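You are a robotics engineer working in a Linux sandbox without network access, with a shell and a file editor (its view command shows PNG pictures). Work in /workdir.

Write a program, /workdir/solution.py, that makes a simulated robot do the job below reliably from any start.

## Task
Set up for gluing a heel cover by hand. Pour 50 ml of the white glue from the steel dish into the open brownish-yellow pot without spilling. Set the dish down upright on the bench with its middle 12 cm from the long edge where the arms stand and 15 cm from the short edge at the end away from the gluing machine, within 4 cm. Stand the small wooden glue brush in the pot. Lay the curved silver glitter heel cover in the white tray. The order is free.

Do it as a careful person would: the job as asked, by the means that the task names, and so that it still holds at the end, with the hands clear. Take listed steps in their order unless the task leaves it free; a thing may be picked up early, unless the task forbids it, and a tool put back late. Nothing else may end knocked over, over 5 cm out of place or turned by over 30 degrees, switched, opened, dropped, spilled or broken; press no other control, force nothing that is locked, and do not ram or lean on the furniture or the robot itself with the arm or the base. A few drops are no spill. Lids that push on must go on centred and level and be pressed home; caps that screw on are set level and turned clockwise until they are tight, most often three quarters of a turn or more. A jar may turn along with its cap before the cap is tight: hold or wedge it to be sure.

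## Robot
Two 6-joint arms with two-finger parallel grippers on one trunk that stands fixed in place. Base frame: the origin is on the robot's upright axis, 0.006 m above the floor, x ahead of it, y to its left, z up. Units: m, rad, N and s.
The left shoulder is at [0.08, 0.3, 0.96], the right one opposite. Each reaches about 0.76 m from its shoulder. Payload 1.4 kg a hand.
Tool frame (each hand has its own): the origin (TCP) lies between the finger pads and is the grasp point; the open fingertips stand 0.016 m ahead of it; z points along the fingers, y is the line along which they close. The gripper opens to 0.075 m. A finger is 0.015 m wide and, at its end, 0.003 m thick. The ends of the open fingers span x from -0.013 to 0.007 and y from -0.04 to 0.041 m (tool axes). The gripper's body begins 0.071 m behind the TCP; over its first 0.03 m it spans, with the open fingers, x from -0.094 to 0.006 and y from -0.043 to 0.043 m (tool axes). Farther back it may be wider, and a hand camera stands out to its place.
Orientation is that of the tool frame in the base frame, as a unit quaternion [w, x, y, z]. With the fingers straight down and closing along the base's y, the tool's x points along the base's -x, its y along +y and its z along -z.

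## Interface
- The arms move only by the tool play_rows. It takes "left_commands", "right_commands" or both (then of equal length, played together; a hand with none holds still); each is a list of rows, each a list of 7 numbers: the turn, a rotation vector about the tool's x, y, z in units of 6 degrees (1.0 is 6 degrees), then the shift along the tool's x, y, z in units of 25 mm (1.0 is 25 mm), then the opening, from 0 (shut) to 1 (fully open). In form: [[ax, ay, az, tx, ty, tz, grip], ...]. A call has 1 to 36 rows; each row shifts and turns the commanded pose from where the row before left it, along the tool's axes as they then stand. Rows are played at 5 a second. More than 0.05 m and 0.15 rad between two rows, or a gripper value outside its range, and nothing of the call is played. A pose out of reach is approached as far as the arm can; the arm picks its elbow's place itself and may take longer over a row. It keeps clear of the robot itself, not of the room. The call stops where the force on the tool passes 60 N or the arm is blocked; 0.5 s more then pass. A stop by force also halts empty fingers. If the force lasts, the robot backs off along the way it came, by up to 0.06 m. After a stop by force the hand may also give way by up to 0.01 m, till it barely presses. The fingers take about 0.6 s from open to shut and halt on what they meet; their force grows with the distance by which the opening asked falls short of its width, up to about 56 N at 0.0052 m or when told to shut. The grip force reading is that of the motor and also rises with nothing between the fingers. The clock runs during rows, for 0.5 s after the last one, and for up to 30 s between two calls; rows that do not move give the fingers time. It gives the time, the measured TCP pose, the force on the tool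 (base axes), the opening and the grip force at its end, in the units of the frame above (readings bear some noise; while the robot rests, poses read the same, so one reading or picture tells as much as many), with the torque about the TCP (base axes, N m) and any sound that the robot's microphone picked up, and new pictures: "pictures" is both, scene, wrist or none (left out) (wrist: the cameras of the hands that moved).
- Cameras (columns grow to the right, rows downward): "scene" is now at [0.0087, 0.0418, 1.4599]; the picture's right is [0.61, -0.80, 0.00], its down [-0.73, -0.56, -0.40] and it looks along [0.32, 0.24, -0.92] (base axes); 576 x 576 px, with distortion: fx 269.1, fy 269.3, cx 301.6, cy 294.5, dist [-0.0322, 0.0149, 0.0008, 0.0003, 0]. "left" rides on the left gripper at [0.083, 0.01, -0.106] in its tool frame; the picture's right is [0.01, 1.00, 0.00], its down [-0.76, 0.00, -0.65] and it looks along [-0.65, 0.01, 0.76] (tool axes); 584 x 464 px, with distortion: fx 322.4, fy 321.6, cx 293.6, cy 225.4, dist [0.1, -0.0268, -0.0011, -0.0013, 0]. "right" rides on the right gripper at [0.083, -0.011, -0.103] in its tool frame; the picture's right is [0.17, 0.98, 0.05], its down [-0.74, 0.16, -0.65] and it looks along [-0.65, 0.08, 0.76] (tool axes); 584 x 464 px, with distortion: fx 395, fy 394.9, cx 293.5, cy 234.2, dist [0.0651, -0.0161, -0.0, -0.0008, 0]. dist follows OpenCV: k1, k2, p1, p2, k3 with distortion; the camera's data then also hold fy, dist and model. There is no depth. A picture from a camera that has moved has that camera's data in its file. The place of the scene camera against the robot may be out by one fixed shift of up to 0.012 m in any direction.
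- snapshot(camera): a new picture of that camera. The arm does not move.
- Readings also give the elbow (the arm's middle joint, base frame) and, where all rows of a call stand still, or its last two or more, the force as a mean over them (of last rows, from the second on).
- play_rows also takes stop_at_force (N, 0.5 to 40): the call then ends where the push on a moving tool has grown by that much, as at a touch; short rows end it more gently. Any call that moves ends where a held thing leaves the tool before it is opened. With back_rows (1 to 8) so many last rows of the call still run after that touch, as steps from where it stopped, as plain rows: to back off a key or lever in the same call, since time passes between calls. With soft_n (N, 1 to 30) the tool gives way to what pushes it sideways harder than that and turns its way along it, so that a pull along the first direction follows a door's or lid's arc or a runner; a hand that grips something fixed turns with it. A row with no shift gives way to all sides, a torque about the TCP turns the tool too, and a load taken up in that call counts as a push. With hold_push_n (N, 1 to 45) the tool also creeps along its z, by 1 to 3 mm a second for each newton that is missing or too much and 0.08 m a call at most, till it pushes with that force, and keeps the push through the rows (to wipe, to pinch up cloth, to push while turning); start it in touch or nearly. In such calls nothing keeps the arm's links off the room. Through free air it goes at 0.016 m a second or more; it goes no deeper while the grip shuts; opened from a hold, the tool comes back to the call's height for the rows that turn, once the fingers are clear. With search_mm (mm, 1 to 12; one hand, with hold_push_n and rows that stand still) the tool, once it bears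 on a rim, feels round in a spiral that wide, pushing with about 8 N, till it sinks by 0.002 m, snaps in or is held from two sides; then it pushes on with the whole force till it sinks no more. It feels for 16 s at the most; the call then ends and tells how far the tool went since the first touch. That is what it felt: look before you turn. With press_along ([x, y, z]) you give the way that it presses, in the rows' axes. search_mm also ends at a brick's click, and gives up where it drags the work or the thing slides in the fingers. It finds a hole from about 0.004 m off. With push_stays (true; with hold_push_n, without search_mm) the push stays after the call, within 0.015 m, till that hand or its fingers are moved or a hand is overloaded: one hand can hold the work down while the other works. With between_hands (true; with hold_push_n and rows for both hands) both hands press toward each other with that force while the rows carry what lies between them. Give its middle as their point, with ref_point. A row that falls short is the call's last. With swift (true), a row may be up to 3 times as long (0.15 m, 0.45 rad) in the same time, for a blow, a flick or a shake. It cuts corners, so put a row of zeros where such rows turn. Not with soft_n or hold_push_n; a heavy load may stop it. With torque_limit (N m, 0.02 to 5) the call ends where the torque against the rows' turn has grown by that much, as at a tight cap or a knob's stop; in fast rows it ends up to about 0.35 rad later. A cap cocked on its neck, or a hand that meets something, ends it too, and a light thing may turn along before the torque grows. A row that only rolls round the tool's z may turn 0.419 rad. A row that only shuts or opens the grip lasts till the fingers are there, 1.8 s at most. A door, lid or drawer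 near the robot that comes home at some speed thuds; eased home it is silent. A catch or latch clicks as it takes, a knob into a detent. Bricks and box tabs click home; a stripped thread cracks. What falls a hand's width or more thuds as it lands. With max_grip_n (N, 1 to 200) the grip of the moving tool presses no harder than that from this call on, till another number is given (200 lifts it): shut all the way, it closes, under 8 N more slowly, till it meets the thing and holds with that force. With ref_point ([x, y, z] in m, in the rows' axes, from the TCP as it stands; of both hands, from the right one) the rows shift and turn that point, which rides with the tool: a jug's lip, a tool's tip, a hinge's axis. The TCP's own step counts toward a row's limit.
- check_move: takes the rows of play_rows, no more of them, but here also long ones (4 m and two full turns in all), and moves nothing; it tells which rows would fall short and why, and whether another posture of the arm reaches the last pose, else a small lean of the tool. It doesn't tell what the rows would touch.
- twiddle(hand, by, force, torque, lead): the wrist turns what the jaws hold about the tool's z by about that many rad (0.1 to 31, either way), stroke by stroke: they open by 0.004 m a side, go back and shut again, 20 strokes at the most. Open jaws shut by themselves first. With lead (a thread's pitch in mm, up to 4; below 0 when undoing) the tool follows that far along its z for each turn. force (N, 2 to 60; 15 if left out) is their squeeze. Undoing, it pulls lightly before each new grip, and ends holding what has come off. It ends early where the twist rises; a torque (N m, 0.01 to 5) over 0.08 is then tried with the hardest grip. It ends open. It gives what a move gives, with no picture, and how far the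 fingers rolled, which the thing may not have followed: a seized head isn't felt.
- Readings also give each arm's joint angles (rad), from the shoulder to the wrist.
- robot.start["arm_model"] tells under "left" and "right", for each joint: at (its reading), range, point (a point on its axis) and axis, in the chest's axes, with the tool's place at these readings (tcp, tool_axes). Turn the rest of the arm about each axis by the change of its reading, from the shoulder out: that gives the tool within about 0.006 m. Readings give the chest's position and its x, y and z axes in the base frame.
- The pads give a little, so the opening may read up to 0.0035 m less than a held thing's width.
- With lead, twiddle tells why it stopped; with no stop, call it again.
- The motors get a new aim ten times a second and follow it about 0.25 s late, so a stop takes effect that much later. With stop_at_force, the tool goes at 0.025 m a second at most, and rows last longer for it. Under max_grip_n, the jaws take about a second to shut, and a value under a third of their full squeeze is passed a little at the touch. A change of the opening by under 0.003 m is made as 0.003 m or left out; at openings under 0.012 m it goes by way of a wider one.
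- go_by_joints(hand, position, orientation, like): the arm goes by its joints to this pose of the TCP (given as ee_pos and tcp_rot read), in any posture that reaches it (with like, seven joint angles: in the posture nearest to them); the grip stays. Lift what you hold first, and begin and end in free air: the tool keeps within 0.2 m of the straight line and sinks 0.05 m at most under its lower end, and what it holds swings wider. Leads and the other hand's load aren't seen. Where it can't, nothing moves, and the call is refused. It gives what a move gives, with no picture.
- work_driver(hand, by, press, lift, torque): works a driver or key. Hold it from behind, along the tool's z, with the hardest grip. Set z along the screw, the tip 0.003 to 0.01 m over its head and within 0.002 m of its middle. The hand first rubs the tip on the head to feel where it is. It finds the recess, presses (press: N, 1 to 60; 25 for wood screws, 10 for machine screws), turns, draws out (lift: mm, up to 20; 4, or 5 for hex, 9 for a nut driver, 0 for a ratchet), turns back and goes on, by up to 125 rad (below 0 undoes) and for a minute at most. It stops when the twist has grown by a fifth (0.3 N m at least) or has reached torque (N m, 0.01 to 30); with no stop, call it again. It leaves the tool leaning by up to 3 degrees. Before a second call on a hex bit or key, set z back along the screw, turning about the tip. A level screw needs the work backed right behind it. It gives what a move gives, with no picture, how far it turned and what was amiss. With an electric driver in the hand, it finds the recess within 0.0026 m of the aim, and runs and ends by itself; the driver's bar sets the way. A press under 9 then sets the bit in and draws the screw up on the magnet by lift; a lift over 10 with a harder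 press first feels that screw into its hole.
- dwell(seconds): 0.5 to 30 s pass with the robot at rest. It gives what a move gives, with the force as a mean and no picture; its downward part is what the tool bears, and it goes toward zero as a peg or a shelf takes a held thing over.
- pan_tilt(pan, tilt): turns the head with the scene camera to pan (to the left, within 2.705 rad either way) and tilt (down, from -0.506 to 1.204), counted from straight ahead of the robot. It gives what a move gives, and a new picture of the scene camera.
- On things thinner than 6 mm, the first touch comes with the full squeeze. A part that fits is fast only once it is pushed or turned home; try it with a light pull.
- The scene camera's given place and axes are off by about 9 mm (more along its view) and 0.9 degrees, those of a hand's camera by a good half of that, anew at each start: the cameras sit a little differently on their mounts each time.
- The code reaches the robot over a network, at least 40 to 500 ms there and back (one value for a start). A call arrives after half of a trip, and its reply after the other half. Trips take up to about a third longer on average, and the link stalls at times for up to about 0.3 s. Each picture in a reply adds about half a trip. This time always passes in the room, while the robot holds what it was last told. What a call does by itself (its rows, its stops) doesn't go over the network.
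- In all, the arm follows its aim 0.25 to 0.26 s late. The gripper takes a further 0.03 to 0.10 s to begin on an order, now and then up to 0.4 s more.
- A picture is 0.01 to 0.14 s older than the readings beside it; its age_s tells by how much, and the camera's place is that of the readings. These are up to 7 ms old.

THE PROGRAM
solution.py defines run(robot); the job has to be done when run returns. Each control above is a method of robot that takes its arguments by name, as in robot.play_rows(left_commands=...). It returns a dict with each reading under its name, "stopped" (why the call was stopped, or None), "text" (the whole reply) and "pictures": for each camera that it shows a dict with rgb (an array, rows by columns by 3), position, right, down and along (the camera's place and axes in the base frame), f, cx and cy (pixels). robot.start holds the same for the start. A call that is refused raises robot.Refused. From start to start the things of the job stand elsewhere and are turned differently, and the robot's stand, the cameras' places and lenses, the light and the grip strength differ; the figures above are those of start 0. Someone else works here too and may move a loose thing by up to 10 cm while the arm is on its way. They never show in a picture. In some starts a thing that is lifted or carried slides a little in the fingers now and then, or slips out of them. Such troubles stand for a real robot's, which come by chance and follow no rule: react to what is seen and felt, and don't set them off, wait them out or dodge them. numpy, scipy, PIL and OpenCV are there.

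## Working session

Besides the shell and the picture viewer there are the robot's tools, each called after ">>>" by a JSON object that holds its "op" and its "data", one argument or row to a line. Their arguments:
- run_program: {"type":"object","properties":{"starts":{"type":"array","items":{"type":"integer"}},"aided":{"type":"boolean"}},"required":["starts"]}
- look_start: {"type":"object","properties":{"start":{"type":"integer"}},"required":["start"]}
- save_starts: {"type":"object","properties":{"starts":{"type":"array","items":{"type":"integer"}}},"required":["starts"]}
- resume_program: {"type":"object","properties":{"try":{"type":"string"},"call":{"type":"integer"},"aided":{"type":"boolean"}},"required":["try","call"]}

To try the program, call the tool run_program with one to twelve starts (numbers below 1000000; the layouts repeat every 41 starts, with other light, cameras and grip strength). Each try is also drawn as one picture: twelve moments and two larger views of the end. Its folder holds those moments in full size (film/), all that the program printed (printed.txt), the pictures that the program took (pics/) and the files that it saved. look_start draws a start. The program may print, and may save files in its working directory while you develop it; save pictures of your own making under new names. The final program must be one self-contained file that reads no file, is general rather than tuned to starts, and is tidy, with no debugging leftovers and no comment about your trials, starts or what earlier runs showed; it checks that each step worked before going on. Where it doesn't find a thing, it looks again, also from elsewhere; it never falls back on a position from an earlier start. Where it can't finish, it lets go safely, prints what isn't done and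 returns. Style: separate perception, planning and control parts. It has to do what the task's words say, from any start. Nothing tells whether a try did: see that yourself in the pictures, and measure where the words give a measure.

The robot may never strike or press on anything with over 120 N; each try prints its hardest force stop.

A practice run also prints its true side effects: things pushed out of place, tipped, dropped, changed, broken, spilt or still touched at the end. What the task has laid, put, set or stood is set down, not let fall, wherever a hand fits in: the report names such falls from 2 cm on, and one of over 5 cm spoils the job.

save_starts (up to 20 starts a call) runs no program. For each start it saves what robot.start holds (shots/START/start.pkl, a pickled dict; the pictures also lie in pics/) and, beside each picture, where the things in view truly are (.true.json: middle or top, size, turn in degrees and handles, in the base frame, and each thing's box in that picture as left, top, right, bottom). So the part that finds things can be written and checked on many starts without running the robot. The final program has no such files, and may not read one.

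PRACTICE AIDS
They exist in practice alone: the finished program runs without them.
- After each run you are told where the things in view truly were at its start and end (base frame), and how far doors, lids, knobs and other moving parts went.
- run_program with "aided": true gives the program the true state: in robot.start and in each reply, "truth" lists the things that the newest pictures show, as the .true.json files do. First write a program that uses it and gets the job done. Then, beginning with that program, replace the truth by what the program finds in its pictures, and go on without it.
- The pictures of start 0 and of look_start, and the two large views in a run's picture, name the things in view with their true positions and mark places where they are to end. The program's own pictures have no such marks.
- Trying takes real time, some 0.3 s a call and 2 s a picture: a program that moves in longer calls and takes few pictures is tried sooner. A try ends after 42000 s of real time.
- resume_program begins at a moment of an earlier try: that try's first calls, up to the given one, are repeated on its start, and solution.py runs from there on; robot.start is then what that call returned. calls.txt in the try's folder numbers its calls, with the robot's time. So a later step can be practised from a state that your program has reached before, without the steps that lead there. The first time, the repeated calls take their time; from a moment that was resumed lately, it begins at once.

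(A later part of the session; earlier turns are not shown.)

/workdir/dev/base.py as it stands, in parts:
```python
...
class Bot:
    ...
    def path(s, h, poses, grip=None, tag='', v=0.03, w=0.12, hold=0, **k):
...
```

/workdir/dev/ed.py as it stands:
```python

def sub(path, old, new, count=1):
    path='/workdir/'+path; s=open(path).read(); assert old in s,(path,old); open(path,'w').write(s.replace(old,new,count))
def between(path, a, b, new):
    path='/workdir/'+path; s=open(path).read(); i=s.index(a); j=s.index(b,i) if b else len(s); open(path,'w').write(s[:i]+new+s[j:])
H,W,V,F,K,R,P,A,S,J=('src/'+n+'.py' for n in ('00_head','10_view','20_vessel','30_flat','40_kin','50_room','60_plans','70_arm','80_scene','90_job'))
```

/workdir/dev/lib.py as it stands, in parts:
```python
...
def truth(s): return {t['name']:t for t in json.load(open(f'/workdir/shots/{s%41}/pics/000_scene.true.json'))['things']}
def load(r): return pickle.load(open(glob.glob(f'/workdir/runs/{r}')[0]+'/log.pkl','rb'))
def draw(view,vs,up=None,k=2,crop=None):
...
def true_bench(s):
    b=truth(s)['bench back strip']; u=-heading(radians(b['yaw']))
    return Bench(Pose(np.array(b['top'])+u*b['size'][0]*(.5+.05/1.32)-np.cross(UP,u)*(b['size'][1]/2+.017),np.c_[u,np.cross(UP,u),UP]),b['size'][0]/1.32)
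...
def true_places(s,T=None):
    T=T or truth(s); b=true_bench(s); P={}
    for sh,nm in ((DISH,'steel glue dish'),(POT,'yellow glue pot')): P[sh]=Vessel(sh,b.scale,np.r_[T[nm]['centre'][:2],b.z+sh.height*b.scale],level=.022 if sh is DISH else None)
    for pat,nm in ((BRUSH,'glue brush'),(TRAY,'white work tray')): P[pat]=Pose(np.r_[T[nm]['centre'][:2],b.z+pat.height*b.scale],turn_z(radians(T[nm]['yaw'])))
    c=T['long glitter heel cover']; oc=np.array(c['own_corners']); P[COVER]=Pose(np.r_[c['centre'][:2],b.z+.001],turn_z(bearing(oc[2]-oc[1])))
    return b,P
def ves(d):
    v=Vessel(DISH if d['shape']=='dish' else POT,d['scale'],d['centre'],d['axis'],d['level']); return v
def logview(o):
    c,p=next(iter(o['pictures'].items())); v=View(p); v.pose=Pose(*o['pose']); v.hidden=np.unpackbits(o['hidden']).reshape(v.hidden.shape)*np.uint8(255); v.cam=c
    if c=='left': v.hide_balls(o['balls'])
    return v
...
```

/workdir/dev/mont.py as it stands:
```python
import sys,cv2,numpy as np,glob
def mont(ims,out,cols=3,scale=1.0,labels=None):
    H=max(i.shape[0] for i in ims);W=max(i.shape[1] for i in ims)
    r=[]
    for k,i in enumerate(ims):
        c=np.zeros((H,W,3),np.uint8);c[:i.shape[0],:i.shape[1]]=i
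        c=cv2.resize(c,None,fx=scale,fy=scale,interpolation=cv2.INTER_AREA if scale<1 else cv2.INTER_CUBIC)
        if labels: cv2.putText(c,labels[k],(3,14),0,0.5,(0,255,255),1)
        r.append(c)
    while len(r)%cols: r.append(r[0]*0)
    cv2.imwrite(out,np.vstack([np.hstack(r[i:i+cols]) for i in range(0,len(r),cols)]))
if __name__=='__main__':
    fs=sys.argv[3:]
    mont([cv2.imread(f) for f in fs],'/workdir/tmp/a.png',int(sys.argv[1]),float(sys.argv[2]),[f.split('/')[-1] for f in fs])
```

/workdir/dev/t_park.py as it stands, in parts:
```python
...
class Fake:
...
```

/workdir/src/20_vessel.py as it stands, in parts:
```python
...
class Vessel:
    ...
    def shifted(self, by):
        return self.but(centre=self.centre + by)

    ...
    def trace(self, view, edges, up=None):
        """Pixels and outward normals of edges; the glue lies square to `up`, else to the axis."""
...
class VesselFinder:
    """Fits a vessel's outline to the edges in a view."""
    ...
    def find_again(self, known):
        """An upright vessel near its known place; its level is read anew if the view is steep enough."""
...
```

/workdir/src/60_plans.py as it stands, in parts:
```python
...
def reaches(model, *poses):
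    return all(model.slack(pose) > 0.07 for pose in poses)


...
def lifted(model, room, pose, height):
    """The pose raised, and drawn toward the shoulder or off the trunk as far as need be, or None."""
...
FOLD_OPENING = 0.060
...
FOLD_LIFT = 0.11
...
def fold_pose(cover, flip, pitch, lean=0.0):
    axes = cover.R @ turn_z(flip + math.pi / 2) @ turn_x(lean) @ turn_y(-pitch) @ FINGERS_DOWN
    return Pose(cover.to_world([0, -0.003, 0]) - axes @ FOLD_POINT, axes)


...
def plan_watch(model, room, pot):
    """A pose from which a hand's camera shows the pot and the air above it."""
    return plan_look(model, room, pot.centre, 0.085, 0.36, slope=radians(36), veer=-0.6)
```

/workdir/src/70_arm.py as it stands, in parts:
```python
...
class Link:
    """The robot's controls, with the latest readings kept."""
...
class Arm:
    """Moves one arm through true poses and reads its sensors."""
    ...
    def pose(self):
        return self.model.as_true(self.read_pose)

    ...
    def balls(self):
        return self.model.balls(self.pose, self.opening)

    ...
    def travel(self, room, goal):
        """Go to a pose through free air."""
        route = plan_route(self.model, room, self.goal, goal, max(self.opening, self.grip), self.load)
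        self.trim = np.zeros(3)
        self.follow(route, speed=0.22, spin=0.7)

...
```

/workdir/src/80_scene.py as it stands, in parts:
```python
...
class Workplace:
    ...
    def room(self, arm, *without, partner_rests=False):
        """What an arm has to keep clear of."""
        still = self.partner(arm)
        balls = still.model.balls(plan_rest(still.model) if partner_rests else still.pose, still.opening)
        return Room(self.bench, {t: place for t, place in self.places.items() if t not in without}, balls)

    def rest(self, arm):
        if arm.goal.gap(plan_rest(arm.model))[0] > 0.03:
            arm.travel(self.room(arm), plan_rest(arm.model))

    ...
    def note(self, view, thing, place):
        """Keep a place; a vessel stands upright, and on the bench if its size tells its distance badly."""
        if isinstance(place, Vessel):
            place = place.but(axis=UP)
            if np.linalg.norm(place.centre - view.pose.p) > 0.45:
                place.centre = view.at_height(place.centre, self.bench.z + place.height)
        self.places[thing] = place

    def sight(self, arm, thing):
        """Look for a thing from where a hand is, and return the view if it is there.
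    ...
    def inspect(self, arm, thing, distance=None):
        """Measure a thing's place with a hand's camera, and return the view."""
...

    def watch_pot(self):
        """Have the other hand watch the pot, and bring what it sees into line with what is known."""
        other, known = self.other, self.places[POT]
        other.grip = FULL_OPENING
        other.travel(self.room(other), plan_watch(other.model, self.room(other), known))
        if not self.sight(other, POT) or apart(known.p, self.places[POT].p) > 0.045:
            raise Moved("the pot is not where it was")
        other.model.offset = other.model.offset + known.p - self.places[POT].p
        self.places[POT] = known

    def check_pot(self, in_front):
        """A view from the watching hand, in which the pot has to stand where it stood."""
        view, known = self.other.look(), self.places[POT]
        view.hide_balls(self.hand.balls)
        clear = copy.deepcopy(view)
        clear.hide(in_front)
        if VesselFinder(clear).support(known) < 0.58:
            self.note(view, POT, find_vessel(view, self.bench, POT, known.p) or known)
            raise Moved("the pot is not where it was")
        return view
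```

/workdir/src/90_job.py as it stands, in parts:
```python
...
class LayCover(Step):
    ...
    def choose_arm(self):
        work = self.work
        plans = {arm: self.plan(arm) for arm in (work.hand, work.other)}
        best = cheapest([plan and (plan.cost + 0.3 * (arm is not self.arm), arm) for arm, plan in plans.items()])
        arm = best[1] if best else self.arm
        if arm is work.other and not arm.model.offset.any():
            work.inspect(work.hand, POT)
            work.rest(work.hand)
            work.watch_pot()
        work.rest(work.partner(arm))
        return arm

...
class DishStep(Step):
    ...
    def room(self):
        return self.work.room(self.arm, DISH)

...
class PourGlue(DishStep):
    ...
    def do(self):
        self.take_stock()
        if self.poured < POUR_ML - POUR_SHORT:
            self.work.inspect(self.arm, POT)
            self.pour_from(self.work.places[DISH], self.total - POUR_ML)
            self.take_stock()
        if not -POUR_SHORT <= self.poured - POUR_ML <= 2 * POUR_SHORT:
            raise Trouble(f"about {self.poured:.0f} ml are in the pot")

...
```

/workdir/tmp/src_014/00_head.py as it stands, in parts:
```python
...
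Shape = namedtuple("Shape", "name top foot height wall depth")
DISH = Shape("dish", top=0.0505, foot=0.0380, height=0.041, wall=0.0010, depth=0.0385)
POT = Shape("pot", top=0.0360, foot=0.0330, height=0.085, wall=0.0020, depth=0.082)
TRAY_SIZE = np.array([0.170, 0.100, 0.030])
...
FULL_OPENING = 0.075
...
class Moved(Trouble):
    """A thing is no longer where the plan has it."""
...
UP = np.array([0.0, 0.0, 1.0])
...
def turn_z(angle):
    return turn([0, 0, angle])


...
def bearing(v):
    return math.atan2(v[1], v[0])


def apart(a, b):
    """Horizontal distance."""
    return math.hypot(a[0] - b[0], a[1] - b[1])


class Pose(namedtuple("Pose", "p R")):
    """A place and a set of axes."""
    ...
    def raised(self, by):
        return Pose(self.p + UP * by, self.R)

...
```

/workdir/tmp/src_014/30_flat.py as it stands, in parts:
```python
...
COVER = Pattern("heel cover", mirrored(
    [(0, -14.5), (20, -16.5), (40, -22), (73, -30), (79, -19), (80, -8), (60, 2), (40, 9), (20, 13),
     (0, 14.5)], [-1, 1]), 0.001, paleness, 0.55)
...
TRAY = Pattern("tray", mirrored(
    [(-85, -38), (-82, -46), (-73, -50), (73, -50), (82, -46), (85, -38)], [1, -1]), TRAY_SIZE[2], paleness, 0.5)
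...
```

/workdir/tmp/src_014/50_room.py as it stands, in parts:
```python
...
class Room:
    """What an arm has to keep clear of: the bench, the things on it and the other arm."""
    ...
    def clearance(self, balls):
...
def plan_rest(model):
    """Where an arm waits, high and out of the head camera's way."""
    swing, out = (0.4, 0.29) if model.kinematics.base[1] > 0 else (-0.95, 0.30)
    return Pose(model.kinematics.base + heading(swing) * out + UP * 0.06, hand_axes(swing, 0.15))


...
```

View /workdir/tmp/a.png

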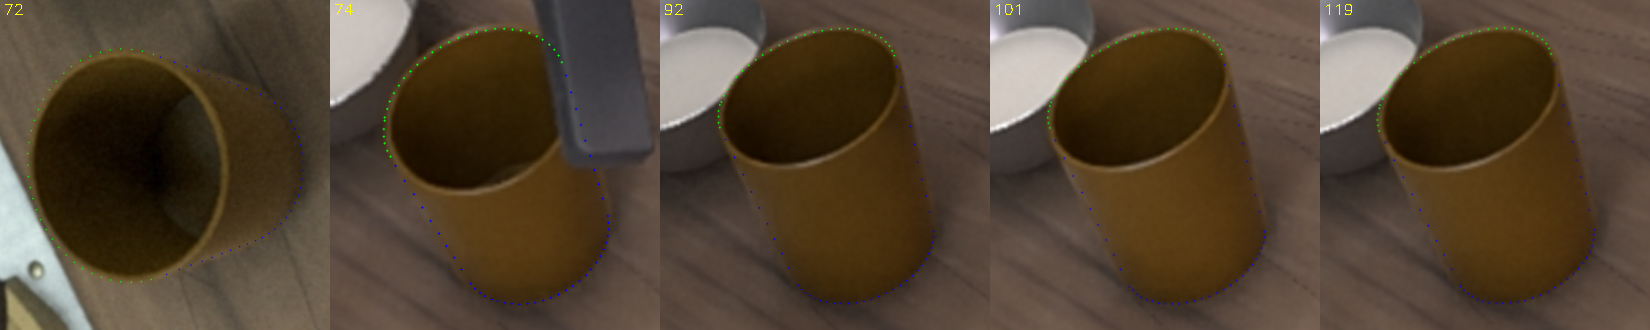

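```bash
cd /workdir/dev && ls ../runs; cat > /tmp/a.py <<'E'
import sys; sys.path.insert(0,'/workdir/dev')
from lib import *
import re,os
S=[]
for d in sorted(glob.glob('/workdir/runs/*/trace.txt')):
    r=d.split('/')[-2]; idx=[int(l[1:4]) for l in open(d) if 'note pot' in l]
    L=load(r)
    for i in idx:
        o=L[i][1]
        if 'pose' not in o or 'scene' in o['pictures']: continue
        S.append((r,i,{k:o[k] for k in ('pictures','pose','hidden','bench','places','balls','T','tools')}))
pickle.dump(S,open('/workdir/tmp/pots.pkl','wb')); print([(r[:3]+r[9:],i,list(o['pictures'])[0][0]) for r,i,o in S])
E
python /tmp/a.py
```

```text
003_start28
004_start28
005_start0
005_start21
005_start9
006_start28
007_start1
007_start26
008_start2
008_start5
009_start0
009_start22
009_start6
010_start22
011_start22
012_start22
013_start0
013_start6
014_start12
014_start25
014_start3
014_start7
015_start3
016_start10
016_start19
016_start25
016_start44
[('01412', 57, 'r'), ('01412', 61, 'l'), ('01412', 113, 'r'), ('01412', 129, 'l'), ('01412', 143, 'r'), ('01412', 145, 'r'), ('01412', 173, 'r'), ('01412', 201, 'r'), ('01412', 220, 'r'), ('01425', 61, 'r'), ('01425', 65, 'l'), ('01425', 68, 'r'), ('01425', 72, 'l'), ('01425', 102, 'l'), ('01425', 119, 'r'), ('01425', 123, 'l'), ('01425', 133, 'r'), ('01425', 137, 'l'), ('01425', 149, 'r'), ('01425', 167, 'l'), ('01425', 179, 'r'), ('01425', 195, 'l'), ('01425', 207, 'r'), ('01425', 226, 'l'), ('01425', 240, 'r'), ('01425', 259, 'l'), ('01425', 265, 'r'), ('0143', 130, 'r'), ('0143', 134, 'l'), ('0143', 149, 'r'), ('0143', 153, 'l'), ('0143', 177, 'r'), ('0143', 183, 'l'), ('0143', 200, 'r'), ('0143', 204, 'l'), ('0143', 271, 'r'), ('0143', 294, 'r'), ('0143', 318, 'r'), ('0143', 342, 'r'), ('0143', 367, 'r'), ('0147', 59, 'r'),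 ('0147', 63, 'l'), ('0147', 118, 'r'), ('0147', 133, 'l'), ('0147', 145, 'r'), ('0147', 160, 'l'), ('0147', 171, 'r'), ('0147', 173, 'r'), ('0147', 191, 'l'), ('0147', 209, 'r'), ('0147', 224, 'l'), ('0147', 241, 'r'), ('0147', 244, 'r'), ('01610', 65, 'r'), ('01610', 67, 'l'), ('01610', 135, 'r'), ('01610', 187, 'r'), ('01610', 207, 'r'), ('01610', 210, 'r'), ('01619', 92, 'r'), ('01619', 94, 'l'), ('01619', 165, 'r'), ('01619', 191, 'r'), ('01619', 193, 'r'), ('01619', 200, 'r'), ('01619', 216, 'r'), ('01619', 218, 'r'), ('01625', 84, 'r'), ('01625', 86, 'l'), ('01625', 129, 'r'), ('01625', 131, 'l'), ('01625', 200, 'r'), ('01625', 269, 'r'), ('01625', 285, 'r'), ('01625', 288, 'r'), ('01644', 72, 'r'), ('01644', 74, 'l'), ('01644', 79, 'r'), ('01644', 81, 'r'), ('01644', 83, 'l'), ('01644', 88, 'r'), ('01644', 90, 'r'), ('01644', 92, 'l'), ('01644', 97, 'r'), ('01644', 99, 'r'), ('01644', 101, 'l'), ('01644', 106, 'r'), ('01644', 108, 'r'), ('01644', 110, 'l'), ('01644', 115, 'r'), ('01644', 117, 'r'), ('01644', 119, 'l'), ('01644', 166, 'r'), ('01644', 168, 'r'), ('01644', 177, 'r'), ('01644', 259, 'r'), ('01644', 261, 'r'), ('01644', 278, 'r'), ('01644', 281, 'r')]
```

```bash
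cd /workdir/dev && cat > t_pot.py <<'E'
from lib import *
S=pickle.load(open('/workdir/tmp/pots.pkl','rb')); ims=[];lab=[]; seen=set()
for r,i,o in S:
    cam=list(o['pictures'])[0]
    if (r[4:],cam) in seen: continue
    seen.add((r[4:],cam))
    v=logview(o); k=ves(o['places']['pot'])
    f=VesselFinder(v).find_again(k)
    ims.append(draw(v,[f or k],k=4,crop=360)); lab.append(f'{r[9:]}:{i} {f and round(f.support,2)}')
mont(ims,'/workdir/tmp/a.png',5,1.0,lab)
E
python t_pot.py
```

```text
(no output)
```

View /workdir/tmp/a.png

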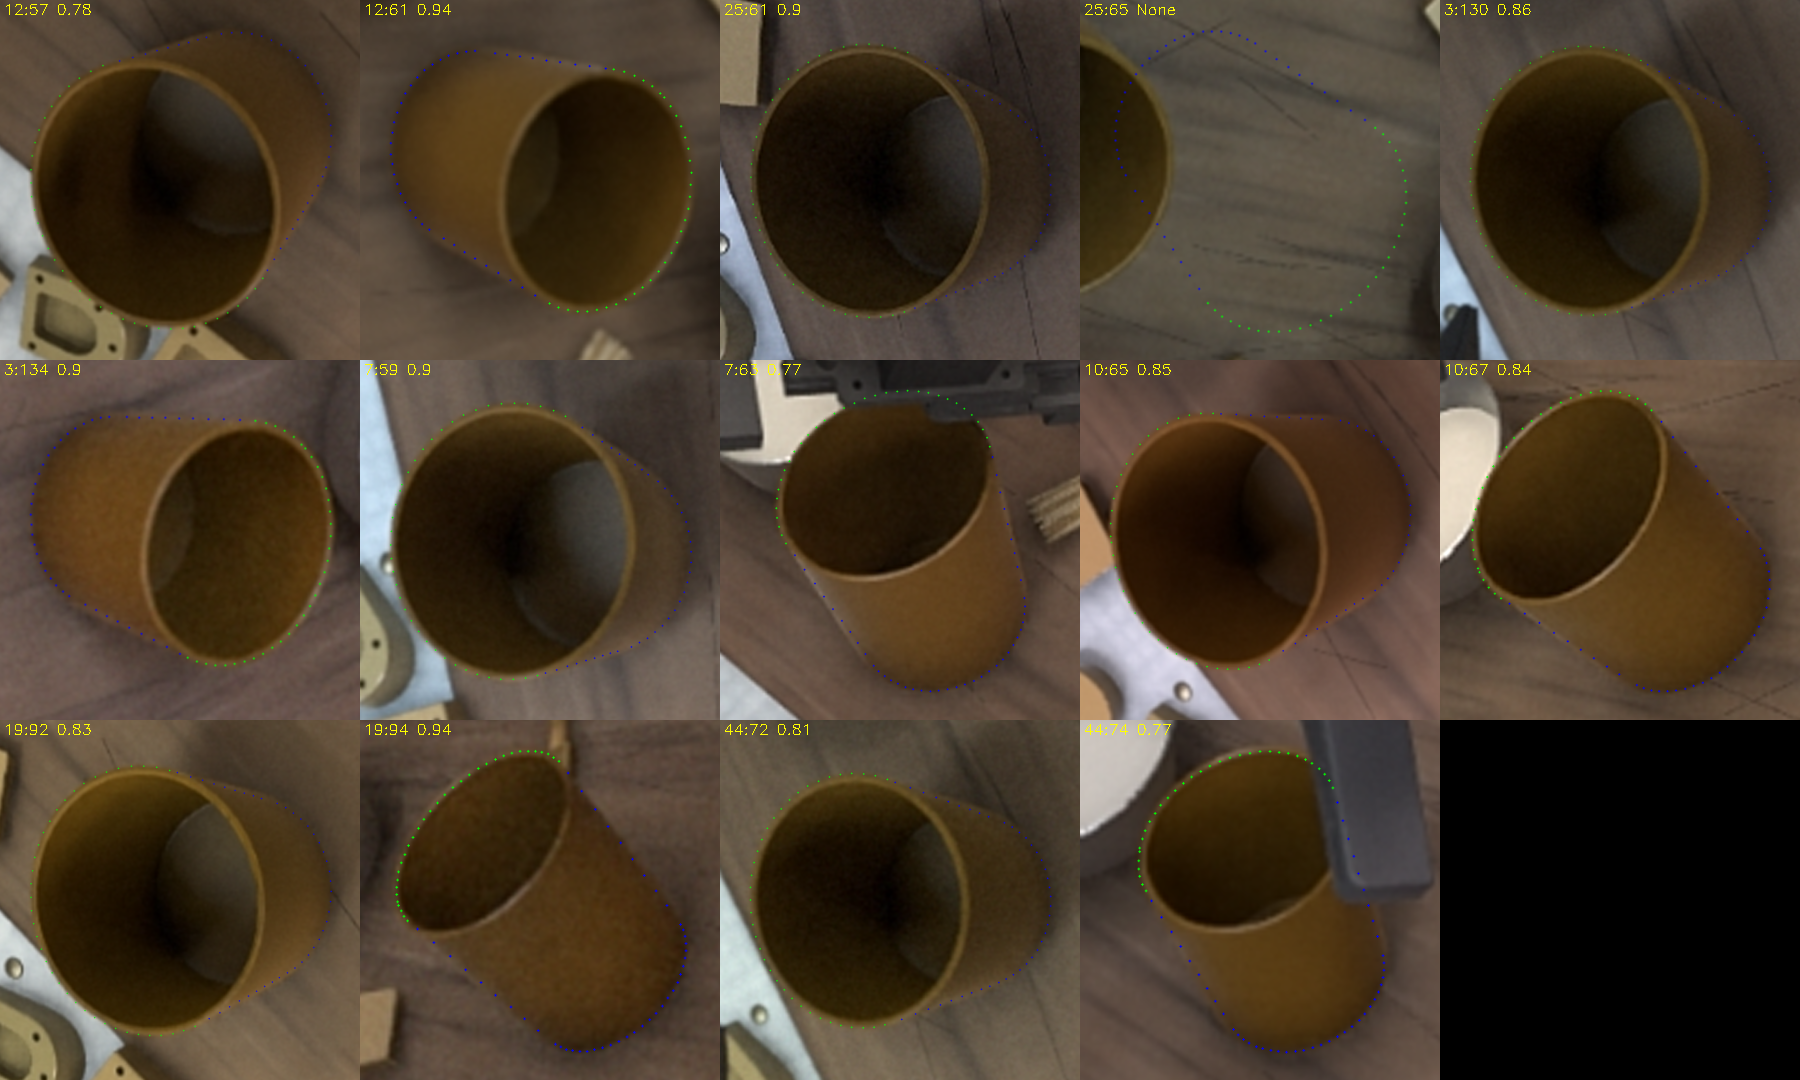

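```bash
cd /workdir/dev && export OMP_NUM_THREADS=1; echo "import os; exec(os.environ.get('SET',''))" >> lib.py; SET='ALL=1' python t_pair.py 2>&1 | tail -16;  SET='ALL=0' python t_pair.py 2>&1 | tail -16
```

```text
('l', '10') 1 [ 0.41  0.85  0.88  0.35  0.27 -0.84 -2.85] [0. 0. 0. 0.]
('l', '12') 2 [ 0.39  0.84  0.9   3.33 -0.28  8.35  4.44] [ 3.7  1.7 10.4 15.8]
('l', '19') 1 [ 0.41  0.96  0.97  0.06  1.09 -0.86 -7.4 ] [0. 0. 0. 0.]
('l', '25') 6 [ 0.36  0.9   0.9   0.33  1.32  0.79 -3.5 ] [ 1.1  0.2  9.9 14.4]
('l', '3') 2 [ 0.37  1.    0.91  0.28  1.43  0.67 -2.43] [0.1 0.  0.  0.1]
('l', '44') 6 [ 0.44  0.99  0.86  0.21  0.71 -2.83 -5.35] [0.2 0.3 0.9 0.7]
('l', '7') 2 [  0.42   0.84   0.81  -3.21   2.53  54.44 114.26] [  2.6   1.7  57.6 132.6]
('r', '10') 1 [ 0.39  1.    0.86 -0.21  0.53  0.39 -3.13] [0. 0. 0. 0.]
('r', '12') 1 [ 0.4   1.    0.92  0.49  1.12  2.53 -3.27] [0. 0. 0. 0.]
('r', '25') 2 [ 0.36  0.99  0.94  0.2   1.1   2.98 -2.95] [0.3 0.3 0.4 0.6]
('r', '3') 3 [ 0.22  0.92  0.78 -0.29  0.81  1.96 -3.44] [0.2 0.3 1.  0.3]
('r', '44') 7 [ 0.24  0.97  0.84 -0.39  0.32  0.41 -3.51] [0.6 0.7 0.3 1.8]
('r', '7') 2 [ 0.3   0.99  0.93 -0.07  1.05 -0.28 -3.32] [0.4 0.6 0.8 0.7]
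l 20 of 49 [0.41 0.92 0.87 0.24 1.06 5.31 7.02] rms [ 2.17  1.49 26.03 56.45]
r 16 of 49 [ 0.29  0.96  0.87 -0.1   0.79  0.98 -3.05] rms [0.47 0.98 1.54 3.31]
('l', '10') 1 [ 0.41  0.85  0.89  0.18  0.2  -0.17 -2.43] [0. 0. 0. 0.]
('l', '12') 2 [ 0.39  0.84  0.89  3.27 -0.47  8.97  4.79] [ 3.8  1.6 10.2 15.6]
('l', '19') 1 [ 0.41  0.96  0.95  0.11  1.17 -1.68 -8.14] [0. 0. 0. 0.]
('l', '25') 6 [ 0.36  0.9   0.88  0.3   1.3   0.43 -3.48] [ 1.1  0.1 10.3 14.5]
('l', '3') 2 [ 0.37  1.    0.86  0.35  1.17  2.47 -2.03] [0.1 0.1 0.6 0.3]
('l', '44') 6 [ 0.44  0.99  0.87  0.13  0.63 -2.73 -5.47] [0.2 0.4 1.1 0.8]
('l', '7') 2 [  0.42   0.84   0.8   -3.29   2.43  54.43 114.23] [  2.7   1.6  58.  133. ]
('r', '10') 1 [ 0.39  1.    0.8  -0.17  0.48  0.78 -3.24] [0. 0. 0. 0.]
('r', '12') 1 [ 0.4   1.    0.93  0.4   1.18  1.24 -2.97] [0. 0. 0. 0.]
('r', '25') 2 [ 0.36  0.99  0.92  0.21  1.16  2.26 -3.  ] [0.4 0.3 0.5 0.7]
('r', '3') 3 [ 0.22  0.92  0.84 -0.25  0.83  2.15 -3.43] [0.1 0.4 1.2 0.3]
('r', '44') 8 [ 0.24  0.97  0.84 -0.28  0.48  0.3  -3.76] [0.6 0.6 2.7 1.9]
('r', '7') 2 [ 0.3   0.99  0.94 -0.02  1.1  -0.64 -3.2 ] [0.4 0.6 1.3 0.9]
l 20 of 49 [0.41 0.92 0.86 0.22 0.99 5.54 7.02] rms [ 2.17  1.42 26.2  56.54]
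r 17 of 49 [ 0.29  0.97  0.87 -0.05  0.78  1.13 -3.19] rms [0.48 0.98 2.38 3.46]
```

```bash
cd /workdir/dev && export OMP_NUM_THREADS=1; python - <<'E'
from lib import *
for n in ('steel glue dish','yellow glue pot'):
    A=np.array([np.array(truth(s)[n]['size'])/true_bench(s).scale for s in range(40)]); print(n,A.mean(0),A.std(0))
E
for S in 'POT=POT._replace(top=.0367,foot=.0337);DISH=DISH._replace(top=.0515,foot=.039)' 'POT=POT._replace(top=.0367,foot=.033);DISH=DISH._replace(top=.0515,foot=.038)'; do SET="ALL=1;$S" python t_pair.py 2>&1 | grep -v "'l', '7'\|'l', '12'\|^l"; done
```

```text
steel glue dish [0.104  0.1012 0.041 ] [0.0002 0.0003 0.0002]
yellow glue pot [0.074  0.0721 0.0851] [0.0002 0.0002 0.0003]
('l', '10') 1 [0.42 0.85 0.88 0.29 0.85 0.96 1.45] [0. 0. 0. 0.]
('l', '19') 1 [ 0.42  0.94  0.97  0.21  1.59  1.96 -0.1 ] [0. 0. 0. 0.]
('l', '25') 6 [0.37 0.9  0.93 0.47 1.65 2.22 0.86] [ 1.   0.2  8.6 12.1]
('l', '3') 2 [0.38 1.   0.93 0.41 1.82 1.98 1.07] [0.1 0.1 0.  0.1]
('l', '44') 6 [ 0.45  0.98  0.9   0.26  1.18 -0.5  -0.54] [0.2 0.3 0.8 0.6]
('r', '10') 1 [ 0.4   1.    0.87 -0.36  0.84  1.37 -0.65] [0. 0. 0. 0.]
('r', '12') 1 [ 0.41  1.    0.94  0.27  1.59  4.26 -0.59] [0. 0. 0. 0.]
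('r', '25') 2 [ 0.37  1.    0.94 -0.    1.35  4.37 -0.15] [0.2 0.2 0.4 0.4]
('r', '3') 3 [ 0.23  0.95  0.79 -0.53  1.25  3.12 -1.16] [0.2 0.4 0.9 0.7]
('r', '44') 7 [ 0.24  0.96  0.85 -0.58  0.78  1.52 -0.56] [0.4 0.5 0.3 0.7]
('r', '7') 2 [ 0.3   0.99  0.93 -0.36  1.19  0.94 -1.43] [0.4 0.7 0.7 0.8]
r 16 of 49 [ 0.3   0.97  0.88 -0.33  1.03  2.25 -0.7 ] rms [0.53 1.16 2.57 1.03]
('l', '10') 1 [0.42 0.86 0.87 0.46 1.03 1.03 2.02] [0. 0. 0. 0.]
('l', '19') 1 [0.42 0.94 0.96 0.24 1.94 3.   1.73] [0. 0. 0. 0.]
('l', '25') 6 [0.37 0.89 0.91 0.22 2.12 2.13 1.09] [ 1.   0.3  9.4 12.6]
('l', '3') 2 [0.38 1.   0.93 0.48 2.1  2.19 1.77] [0.1 0.1 0.2 0.1]
('l', '44') 6 [0.45 0.98 0.87 0.33 1.52 0.72 1.  ] [0.2 0.3 0.8 0.6]
('r', '10') 1 [ 0.4   1.    0.86 -0.78  0.33  0.83 -1.7 ] [0. 0. 0. 0.]
('r', '12') 1 [ 0.41  1.    0.93 -0.15  1.31  4.03 -1.61] [0. 0. 0. 0.]
('r', '25') 2 [ 0.37  1.    0.93 -0.38  1.16  3.63 -0.86] [0.3 0.3 0.2 0.5]
('r', '3') 3 [ 0.23  0.94  0.76 -0.94  0.66  2.64 -2.19] [0.1 0.5 0.6 0.8]
('r', '44') 7 [ 0.24  0.98  0.82 -1.04  0.35  1.53 -1.39] [0.7 0.7 0.2 0.8]
('r', '7') 2 [ 0.3   0.98  0.91 -0.61  0.84  0.66 -2.24] [0.5 1.  0.5 1.1]
r 16 of 49 [ 0.3   0.97  0.86 -0.65  0.75  1.89 -1.49] rms [0.84 1.01 2.2  1.75]
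```

```bash
cd /workdir/dev && export OMP_NUM_THREADS=1; python - <<'E'
from ed import *
sub(V,'for a in (angle if ALL else angle[facing > 0])]','for a in angle]')
sub(H,'top=0.0505, foot=0.0380, height=0.041, wall=0.0010, depth=0.0385','top=0.0512, foot=0.0385, height=0.0415, wall=0.001, depth=0.039')
sub(H,'top=0.0360, foot=0.0330, height=0.085, wall=0.0020, depth=0.082','top=0.0365, foot=0.0335, height=0.0860, wall=0.002, depth=0.082')
sub(S,'view.pose.p) > 0.45:','view.pose.p) > 0.6:')
between(S,'    def watch_pot','    def check_pot','''    def watch_pot(self):
        """Measure the pot, have the other hand watch it, and bring what the two see into line."""
        hand, other = self.hand, self.other
        self.inspect(hand, POT)
        known = self.places[POT]
        other.grip = FULL_OPENING
        other.travel(self.room(other), plan_watch(other.model, self.room(other), known))
        if not self.sight(other, POT):
            raise Moved("the pot doesn't show to the other hand")
        error, self.places[POT] = known.p - self.places[POT].p, known
        if np.linalg.norm(error) > 0.025 and (not self.sight(hand, POT) or apart(known.p, self.places[POT].p) > 0.01):
            raise Moved("the pot is not where it was")
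        other.model.offset = other.model.offset + error
        self.places[POT] = known

''')
sub(J,'''            work.inspect(work.hand, POT)
            work.rest(work.hand)
''','')
sub(J,'''            self.work.inspect(self.arm, POT)
            self.pour_from''','''            self.pour_from''')
sub(S,'''        return Room(self.bench, {t: place for t, place in self.places.items() if t not in without}, balls)''','''        as_read = balls + np.r_[arm.model.offset - still.model.offset, 0]       # the robot's own guard goes by these
        places = {thing: place for thing, place in self.places.items() if thing not in without}
        return Room(self.bench, places, np.vstack([balls, as_read]))''')
E
ls; python t_plan.py cover
```

```text
ba.py
base.py
build.sh
dump.py
e1.py
e2.py
e3.py
e4.py
e5.py
e6.py
e7.py
ed.py
fitm.py
geo.py
geo2.py
held.py
lib.py
mont.py
obs.py
shim.py
show.py
t_fric.py
t_hand.py
t_held.py
t_kin.py
t_pair.py
t_park.py
t_plan.py
t_pot.py
t_rect.py
t_s.py
t_scene.py
t_tips.py
t_ves.py
t_x.py
t_y.py
tips.py
trace.py
zoom.py
0  ['0.00 pitch 0 0 lean 0 look 1', '0.20 pitch 0 10 lean 0 look 28'] 0.1s
1  ['0.00 pitch 0 0 lean 0 look 3', '0.00 pitch 0 0 lean 0 look 9'] 0.1s
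2  ['0.02 pitch 0 0 lean 0 look 3', '0.02 pitch 0 0 lean 0 look 19'] 0.1s
3  ['0.51 pitch 19 19 lean 0 look 1', '0.00 pitch 0 0 lean 0 look 18'] 0.1s
4  ['0.26 pitch 10 10 lean 0 look 9', '0.01 pitch 0 0 lean 0 look 18'] 0.1s
5  ['0.58 pitch 10 10 lean 0 look 0', '0.66 pitch 10 29 lean 0 look 18'] 0.1s
6  ['0.81 pitch 19 19 lean 0 look 3', '0.51 pitch 19 19 lean 0 look 18'] 0.1s
7  ['2.27 pitch 10 -19 lean 0 look 11', '3.20 pitch -19 -19 lean 7 look 18'] 2.1s
8  ['1.14 pitch 10 -10 lean 0 look 3', '0.58 pitch 10 10 lean 0 look 3'] 0.7s
9  ['0.00 pitch 0 0 lean 0 look 2', '0.62 pitch 0 29 lean 0 look 19'] 0.2s
10  ['0.46 pitch 10 0 lean 0 look 1', '0.20 pitch 0 10 lean 0 look 3'] 0.1s
11  ['0.26 pitch 10 10 lean 0 look 3', '0.10 pitch 0 0 lean 0 look 18'] 0.1s
12  ['0.82 pitch 10 0 lean -7 look 0', '0.66 pitch 10 29 lean 0 look 3'] 0.3s
13  ['0.91 pitch 0 29 lean 0 look 5', '0.72 pitch 0 19 lean 0 look 27'] 0.5s
14  ['1.62 pitch 0 -19 lean 0 look 3', '0.87 pitch 10 39 lean 0 look 9'] 1.4s
15  ['0.28 pitch 10 10 lean 0 look 2', '0.28 pitch 10 10 lean 0 look 18'] 0.1s
16  [None, '2.99 pitch 10 0 lean 14 look 9'] 1.5s
17  ['0.26 pitch 10 10 lean 0 look 2', '0.32 pitch 0 10 lean 0 look 26'] 0.1s
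18  ['0.51 pitch 19 19 lean 0 look 1', '0.50 pitch 0 10 lean 0 look 26'] 0.1s
19  ['0.71 pitch 19 10 lean 0 look 3', '0.33 pitch 10 10 lean 0 look 3'] 0.1s
20  ['0.08 pitch 0 0 lean 0 look 11', '0.01 pitch 0 0 lean 0 look 18'] 0.1s
21  ['0.26 pitch 10 10 lean 0 look 3', '0.40 pitch 0 0 lean 0 look 20'] 0.1s
22  ['0.00 pitch 0 0 lean 0 look 0', '0.89 pitch 10 39 lean 0 look 33'] 0.3s
23  ['0.46 pitch 10 0 lean 0 look 10', '0.01 pitch 0 0 lean 0 look 18'] 0.1s
24  ['0.26 pitch 10 10 lean 0 look 3', '0.00 pitch 0 0 lean 0 look 18'] 0.1s
25  ['0.25 pitch 0 0 lean 0 look 9', '0.23 pitch 0 0 lean 0 look 26'] 0.1s
26  ['1.69 pitch 10 -10 lean -7 look 3', '1.23 pitch 10 39 lean -7 look 33'] 1.0s
27  ['0.55 pitch 10 10 lean 0 look 3', '0.76 pitch 10 19 lean 0 look 27'] 0.2s
28  ['0.00 pitch 0 0 lean 0 look 3', '0.72 pitch 0 0 lean -14 look 35'] 0.1s
29  ('NONE', array([0.192 , 0.103 , 0.7633]), array([ 0.362, -0.003,  0.735])) 1.7s
30  ['1.62 pitch 0 -19 lean 0 look 3', '0.61 pitch 0 29 lean 0 look 9'] 1.1s
31  ['0.31 pitch 10 10 lean 0 look 2', '0.06 pitch 0 0 lean 0 look 26'] 0.1s
32  ['1.95 pitch 10 -19 lean 0 look 3', '0.50 pitch 0 19 lean 0 look 10'] 0.9s
33  ['0.26 pitch 10 10 lean 0 look 3', '0.02 pitch 0 0 lean 0 look 26'] 0.1s
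34  ['1.02 pitch 10 29 lean -7 look 1', '0.69 pitch 0 29 lean 0 look 11'] 0.4s
35  [None, '1.00 pitch 0 29 lean 0 look 10'] 1.5s
36  ['0.51 pitch 19 19 lean 0 look 3', '0.26 pitch 10 10 lean 0 look 26'] 0.1s
37  ['0.46 pitch 10 0 lean 0 look 19', '0.46 pitch 10 19 lean 0 look 26'] 0.1s
38  ['0.51 pitch 19 19 lean 0 look 3', '0.00 pitch 0 0 lean 0 look 1'] 0.1s
39  ['0.47 pitch 10 10 lean 0 look 0', '0.28 pitch 0 0 lean 0 look 18'] 0.1s
```

>>> {"op": "look_start", "data": {
  "start": 29
}}

```text
clock: 0.0
left_ee_pos: [0.3059, 0.2983, 1.0284]
left_tcp_rot: [0.001, 0.004, 1.0, -0.004]
left_ft_force: [-0.2, -0.1, 0.4]
left_moment: [0.03, 0.01, -0.02]
left_grip_width: 0.0751
left_finger_force: 0.0
left_joint angles: [0.003, 0.082, 0.0, 1.548, 1.511, 1.564, -0.005]
left_elbow: [0.101, 0.2998, 1.2231]
right_ee_pos: [0.275, -0.1848, 1.0274]
right_tcp_rot: [-0.006, -0.003, 1.0, 0.001]
right_ft_force: [-0.3, -0.7, 0.0]
right_moment: [-0.01, 0.02, 0.04]
right_grip_width: 0.0751
right_finger_force: 0.0
right_joint angles: [0.415, 0.068, 0.0, 1.569, 1.517, 1.566, 0.412]
right_elbow: [0.0949, -0.285, 1.223]
chest position: [-0.0001, 0.0001, 0.9599]
chest axes: [[1.0, 0.0003, 0.0], [-0.0003, 1.0, 0.0], [0.0, 0.0, 1.0]]
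head pan, tilt: [0.641, 1.201]
pictures: runs/017_start29/pics/000_scene.png, runs/017_start29/pics/000_right.png, runs/017_start29/pics/000_left.png
```

View /workdir/runs/017_start29/pics/000_scene.png

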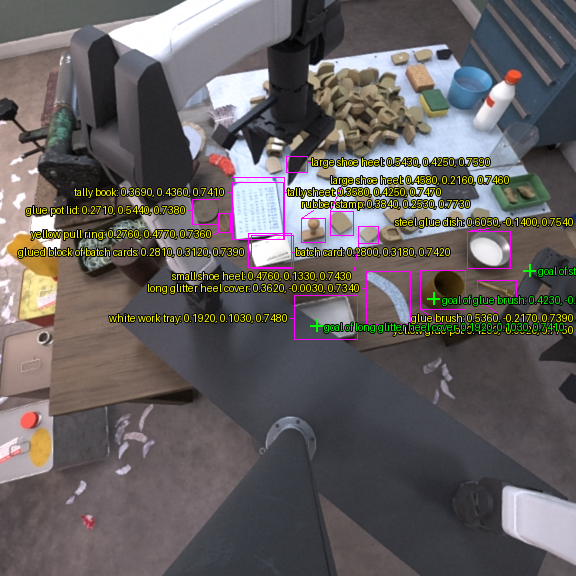

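```bash
cd /workdir/dev && export OMP_NUM_THREADS=1; cat > /tmp/a.py <<'E'
import sys; sys.path.insert(0,'/workdir/dev')
from lib import *
from t_park import Fake
deg=lambda a:int(round(np.degrees(a)))
for s in (29,16,7):
    r=Fake(pickle.load(open(f'../shots/{s}/start.pkl','rb'))); link=Link(r); h=Arm(link,'right').model; l=Arm(link,'left').model
    b,P=true_places(s); print(s,b.z,{k.name:(v.p,deg(bearing(v.R[:,0])) if isinstance(v,Pose) else 0) for k,v in P.items()})
    rest={m:m.balls(plan_rest(m),.075) for m in (h,l)}
    for m,o in ((l,h),(h,l)):
        room=Room(b,P,rest[o]); tray=P[TRAY]
        print(' grasps',[(deg(f),deg(p),round(room.clearance(m.balls(fold_pose(P[COVER],f,p),.06)),3)) for f in (0,math.pi) for p in np.arange(-3,4)*.17 if reaches(m,fold_pose(P[COVER],f,p).raised(-.04),fold_pose(P[COVER],f,p).raised(.045))])
        for flip in (0,math.pi):
            O=[]
            for skew,pitch,lean,aside,along,end in itertools.product((0,-.15,.15,-.3,.3),np.arange(-5,6)*.17,np.arange(-4,5)*.12,(0,-.01,.01),(0,),(0,math.pi)):
                cover = tray @ Pose(UP * (0.004 - TRAY_SIZE[2]) * room.bench.scale, turn_z(end + skew))
                tool = fold_pose(cover.shifted(cover.R[:, 1] * (0.010 + aside)), flip, pitch, lean)
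                if reaches(m, tool.raised(0.05), tool.raised(-0.015)):
                    g=room.clearance(m.balls(tool,FOLD_OPENING))
                    if g>-.01: O.append((round(g*1e3),deg(skew),deg(pitch),deg(lean),aside,deg(end),bool(lifted(m,room,tool,FOLD_LIFT))))
            print('  ',flip,len(O),sorted(O)[::-1][:4],[x for x in sorted(O)[::-1] if x[-1]][:3])
E
python /tmp/a.py
```

```text
29 0.734 {'dish': (array([ 0.605 , -0.14  ,  0.7745]), 0), 'pot': (array([ 0.423, -0.092,  0.818]), 0), 'brush': (array([ 0.536 , -0.217 ,  0.7389]), -76), 'tray': (array([0.192 , 0.103 , 0.7633]), 139), 'heel cover': (array([ 0.362, -0.003,  0.735]), -111)}
 grasps [(0, -10, np.float64(-0.016)), (0, 0, np.float64(-0.001)), (0, 10, np.float64(0.012)), (0, 19, np.float64(0.026)), (0, 29, np.float64(0.021))]
   0 225 [(2, 0, 29, -21, -0.01, 0, True), (1, 17, 29, -28, -0.01, 0, True), (1, 9, 29, -21, -0.01, 0, True), (0, 17, 29, -21, -0.01, 0, True)] [(2, 0, 29, -21, -0.01, 0, True), (1, 17, 29, -28, -0.01, 0, True), (1, 9, 29, -21, -0.01, 0, True)]
   3.141592653589793 213 [(7, -17, 29, -21, 0.01, 180, True), (6, -9, 29, -21, 0.01, 180, True), (3, 0, 29, -21, 0, 180, True), (2, 17, 29, -28, 0, 180, True)] [(7, -17, 29, -21, 0.01, 180, True), (6, -9, 29, -21, 0.01, 180, True), (3, 0, 29, -21, 0, 180, True)]
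 grasps [(0, -29, np.float64(-0.027)), (0, -19, np.float64(-0.02)), (0, -10, np.float64(-0.016)), (0, 0, np.float64(-0.001)), (0, 10, np.float64(0.012)), (0, 19, np.float64(0.026)), (0, 29, np.float64(0.017)), (180, -29, np.float64(0.003)), (180, -19, np.float64(0.021)), (180, -10, np.float64(0.026)), (180, 0, np.float64(0.025)), (180, 10, np.float64(0.013))]
   0 110 [(3, 17, 19, 21, 0.01, 180, True), (2, 17, 29, 28, 0.01, 180, True), (1, 17, 39, 21, 0.01, 180, False), (1, 17, 29, 28, 0, 180, True)] [(3, 17, 19, 21, 0.01, 180, True), (2, 17, 29, 28, 0.01, 180, True), (1, 17, 29, 28, 0, 180, True)]
   3.141592653589793 84 [(2, 17, 19, 28, -0.01, 0, True), (2, 17, 0, 21, -0.01, 0, True), (1, 17, 19, 21, -0.01, 0, True), (0, 17, 29, 28, -0.01, 0, False)] [(2, 17, 19, 28, -0.01, 0, True), (2, 17, 0, 21, -0.01, 0, True), (1, 17, 19, 21, -0.01, 0, True)]
16 0.76 {'dish': (array([ 0.654 , -0.255 ,  0.8015]), 0), 'pot': (array([ 0.499, -0.097,  0.846]), 0), 'brush': (array([ 0.594, -0.182,  0.765]), 46), 'tray': (array([0.218, 0.124, 0.79 ]), -46), 'heel cover': (array([ 0.4  , -0.051,  0.761]), -114)}
 grasps [(0, 10, np.float64(0.015)), (0, 19, np.float64(0.032)), (0, 29, np.float64(0.023))]
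   0 298 [(10, -17, 29, -21, 0, 180, True), (5, 9, 39, 21, 0.01, 0, False), (4, 17, -10, 14, -0.01, 0, True), (4, -9, 19, -21, -0.01, 180, True)] [(10, -17, 29, -21, 0, 180, True), (4, 17, -10, 14, -0.01, 0, True), (4, -9, 19, -21, -0.01, 180, True)]
   3.141592653589793 278 [(7, -17, 29, -21, -0.01, 0, True), (5, -17, 29, -14, -0.01, 0, True), (3, 17, -19, 7, 0, 180, True), (3, 0, 19, -21, -0.01, 0, True)] [(7, -17, 29, -21, -0.01, 0, True), (5, -17, 29, -14, -0.01, 0, True), (3, 17, -19, 7, 0, 180, True)]
 grasps [(0, -19, np.float64(-0.031)), (0, -10, np.float64(-0.018)), (0, 0, np.float64(-0.002)), (0, 10, np.float64(0.015)), (0, 19, np.float64(0.032)), (0, 29, np.float64(0.03)), (180, -29, np.float64(0.016)), (180, -19, np.float64(0.021)), (180, -10, np.float64(0.026))]
   0 141 [(9, 17, 0, 14, -0.01, 0, True), (8, 17, 29, 21, 0.01, 0, True), (7, 17, 39, 21, 0.01, 0, True), (7, 17, 10, 21, -0.01, 0, True)] [(9, 17, 0, 14, -0.01, 0, True), (8, 17, 29, 21, 0.01, 0, True), (7, 17, 39, 21, 0.01, 0, True)]
   3.141592653589793 108 [(9, 17, 10, 21, 0, 180, True), (9, 17, 0, 14, 0, 180, True), (6, 17, 0, 14, 0.01, 180, True), (5, 17, 10, 21, -0.01, 180, True)] [(9, 17, 10, 21, 0, 180, True), (9, 17, 0, 14, 0, 180, True), (6, 17, 0, 14, 0.01, 180, True)]
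7 0.774 {'dish': (array([ 0.612 , -0.222 ,  0.8166]), 0), 'pot': (array([ 0.565 , -0.107 ,  0.8623]), 0), 'brush': (array([ 0.462 , -0.156 ,  0.7791]), 18), 'tray': (array([0.236 , 0.118 , 0.8048]), -79), 'heel cover': (array([ 0.422, -0.068,  0.775]), -118)}
 grasps [(0, 10, np.float64(0.031)), (0, 19, np.float64(0.032)), (0, 29, np.float64(0.029))]
   0 307 [(19, 17, 29, -14, 0, 180, True), (16, 17, 29, -14, 0.01, 180, True), (13, 17, 29, -21, -0.01, 180, False), (12, 17, 29, -21, 0, 180, False)] [(19, 17, 29, -14, 0, 180, True), (16, 17, 29, -14, 0.01, 180, True), (12, 17, 19, -14, -0.01, 180, True)]
   3.141592653589793 321 [(18, 17, 29, -14, -0.01, 0, True), (15, 17, 19, -14, 0, 0, True), (13, 17, 19, -7, 0.01, 0, True), (12, 17, 29, -21, -0.01, 0, False)] [(18, 17, 29, -14, -0.01, 0, True), (15, 17, 19, -14, 0, 0, True), (13, 17, 19, -7, 0.01, 0, True)]
 grasps [(0, -19, np.float64(-0.02)), (0, -10, np.float64(-0.007)), (0, 0, np.float64(0.013)), (0, 10, np.float64(0.031)), (0, 19, np.float64(0.032)), (0, 29, np.float64(0.031)), (180, -29, np.float64(0.016)), (180, -19, np.float64(0.021)), (180, -10, np.float64(0.026)), (180, 0, np.float64(0.021))]
   0 93 [(6, -17, 29, 0, 0.01, 180, True), (5, -17, -19, 7, -0.01, 0, True), (3, -17, 19, 0, -0.01, 180, True), (3, -17, -19, 0, -0.01, 0, True)] [(6, -17, 29, 0, 0.01, 180, True), (5, -17, -19, 7, -0.01, 0, True), (3, -17, 19, 0, -0.01, 180, True)]
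   3.141592653589793 100 [(17, -17, 19, 0, 0.01, 0, True), (15, -17, 19, -7, 0.01, 0, True), (7, -17, 19, 0, 0, 0, True), (6, -17, -19, 0, 0, 180, True)] [(17, -17, 19, 0, 0.01, 0, True), (15, -17, 19, -7, 0.01, 0, True), (7, -17, 19, 0, 0, 0, True)]
```

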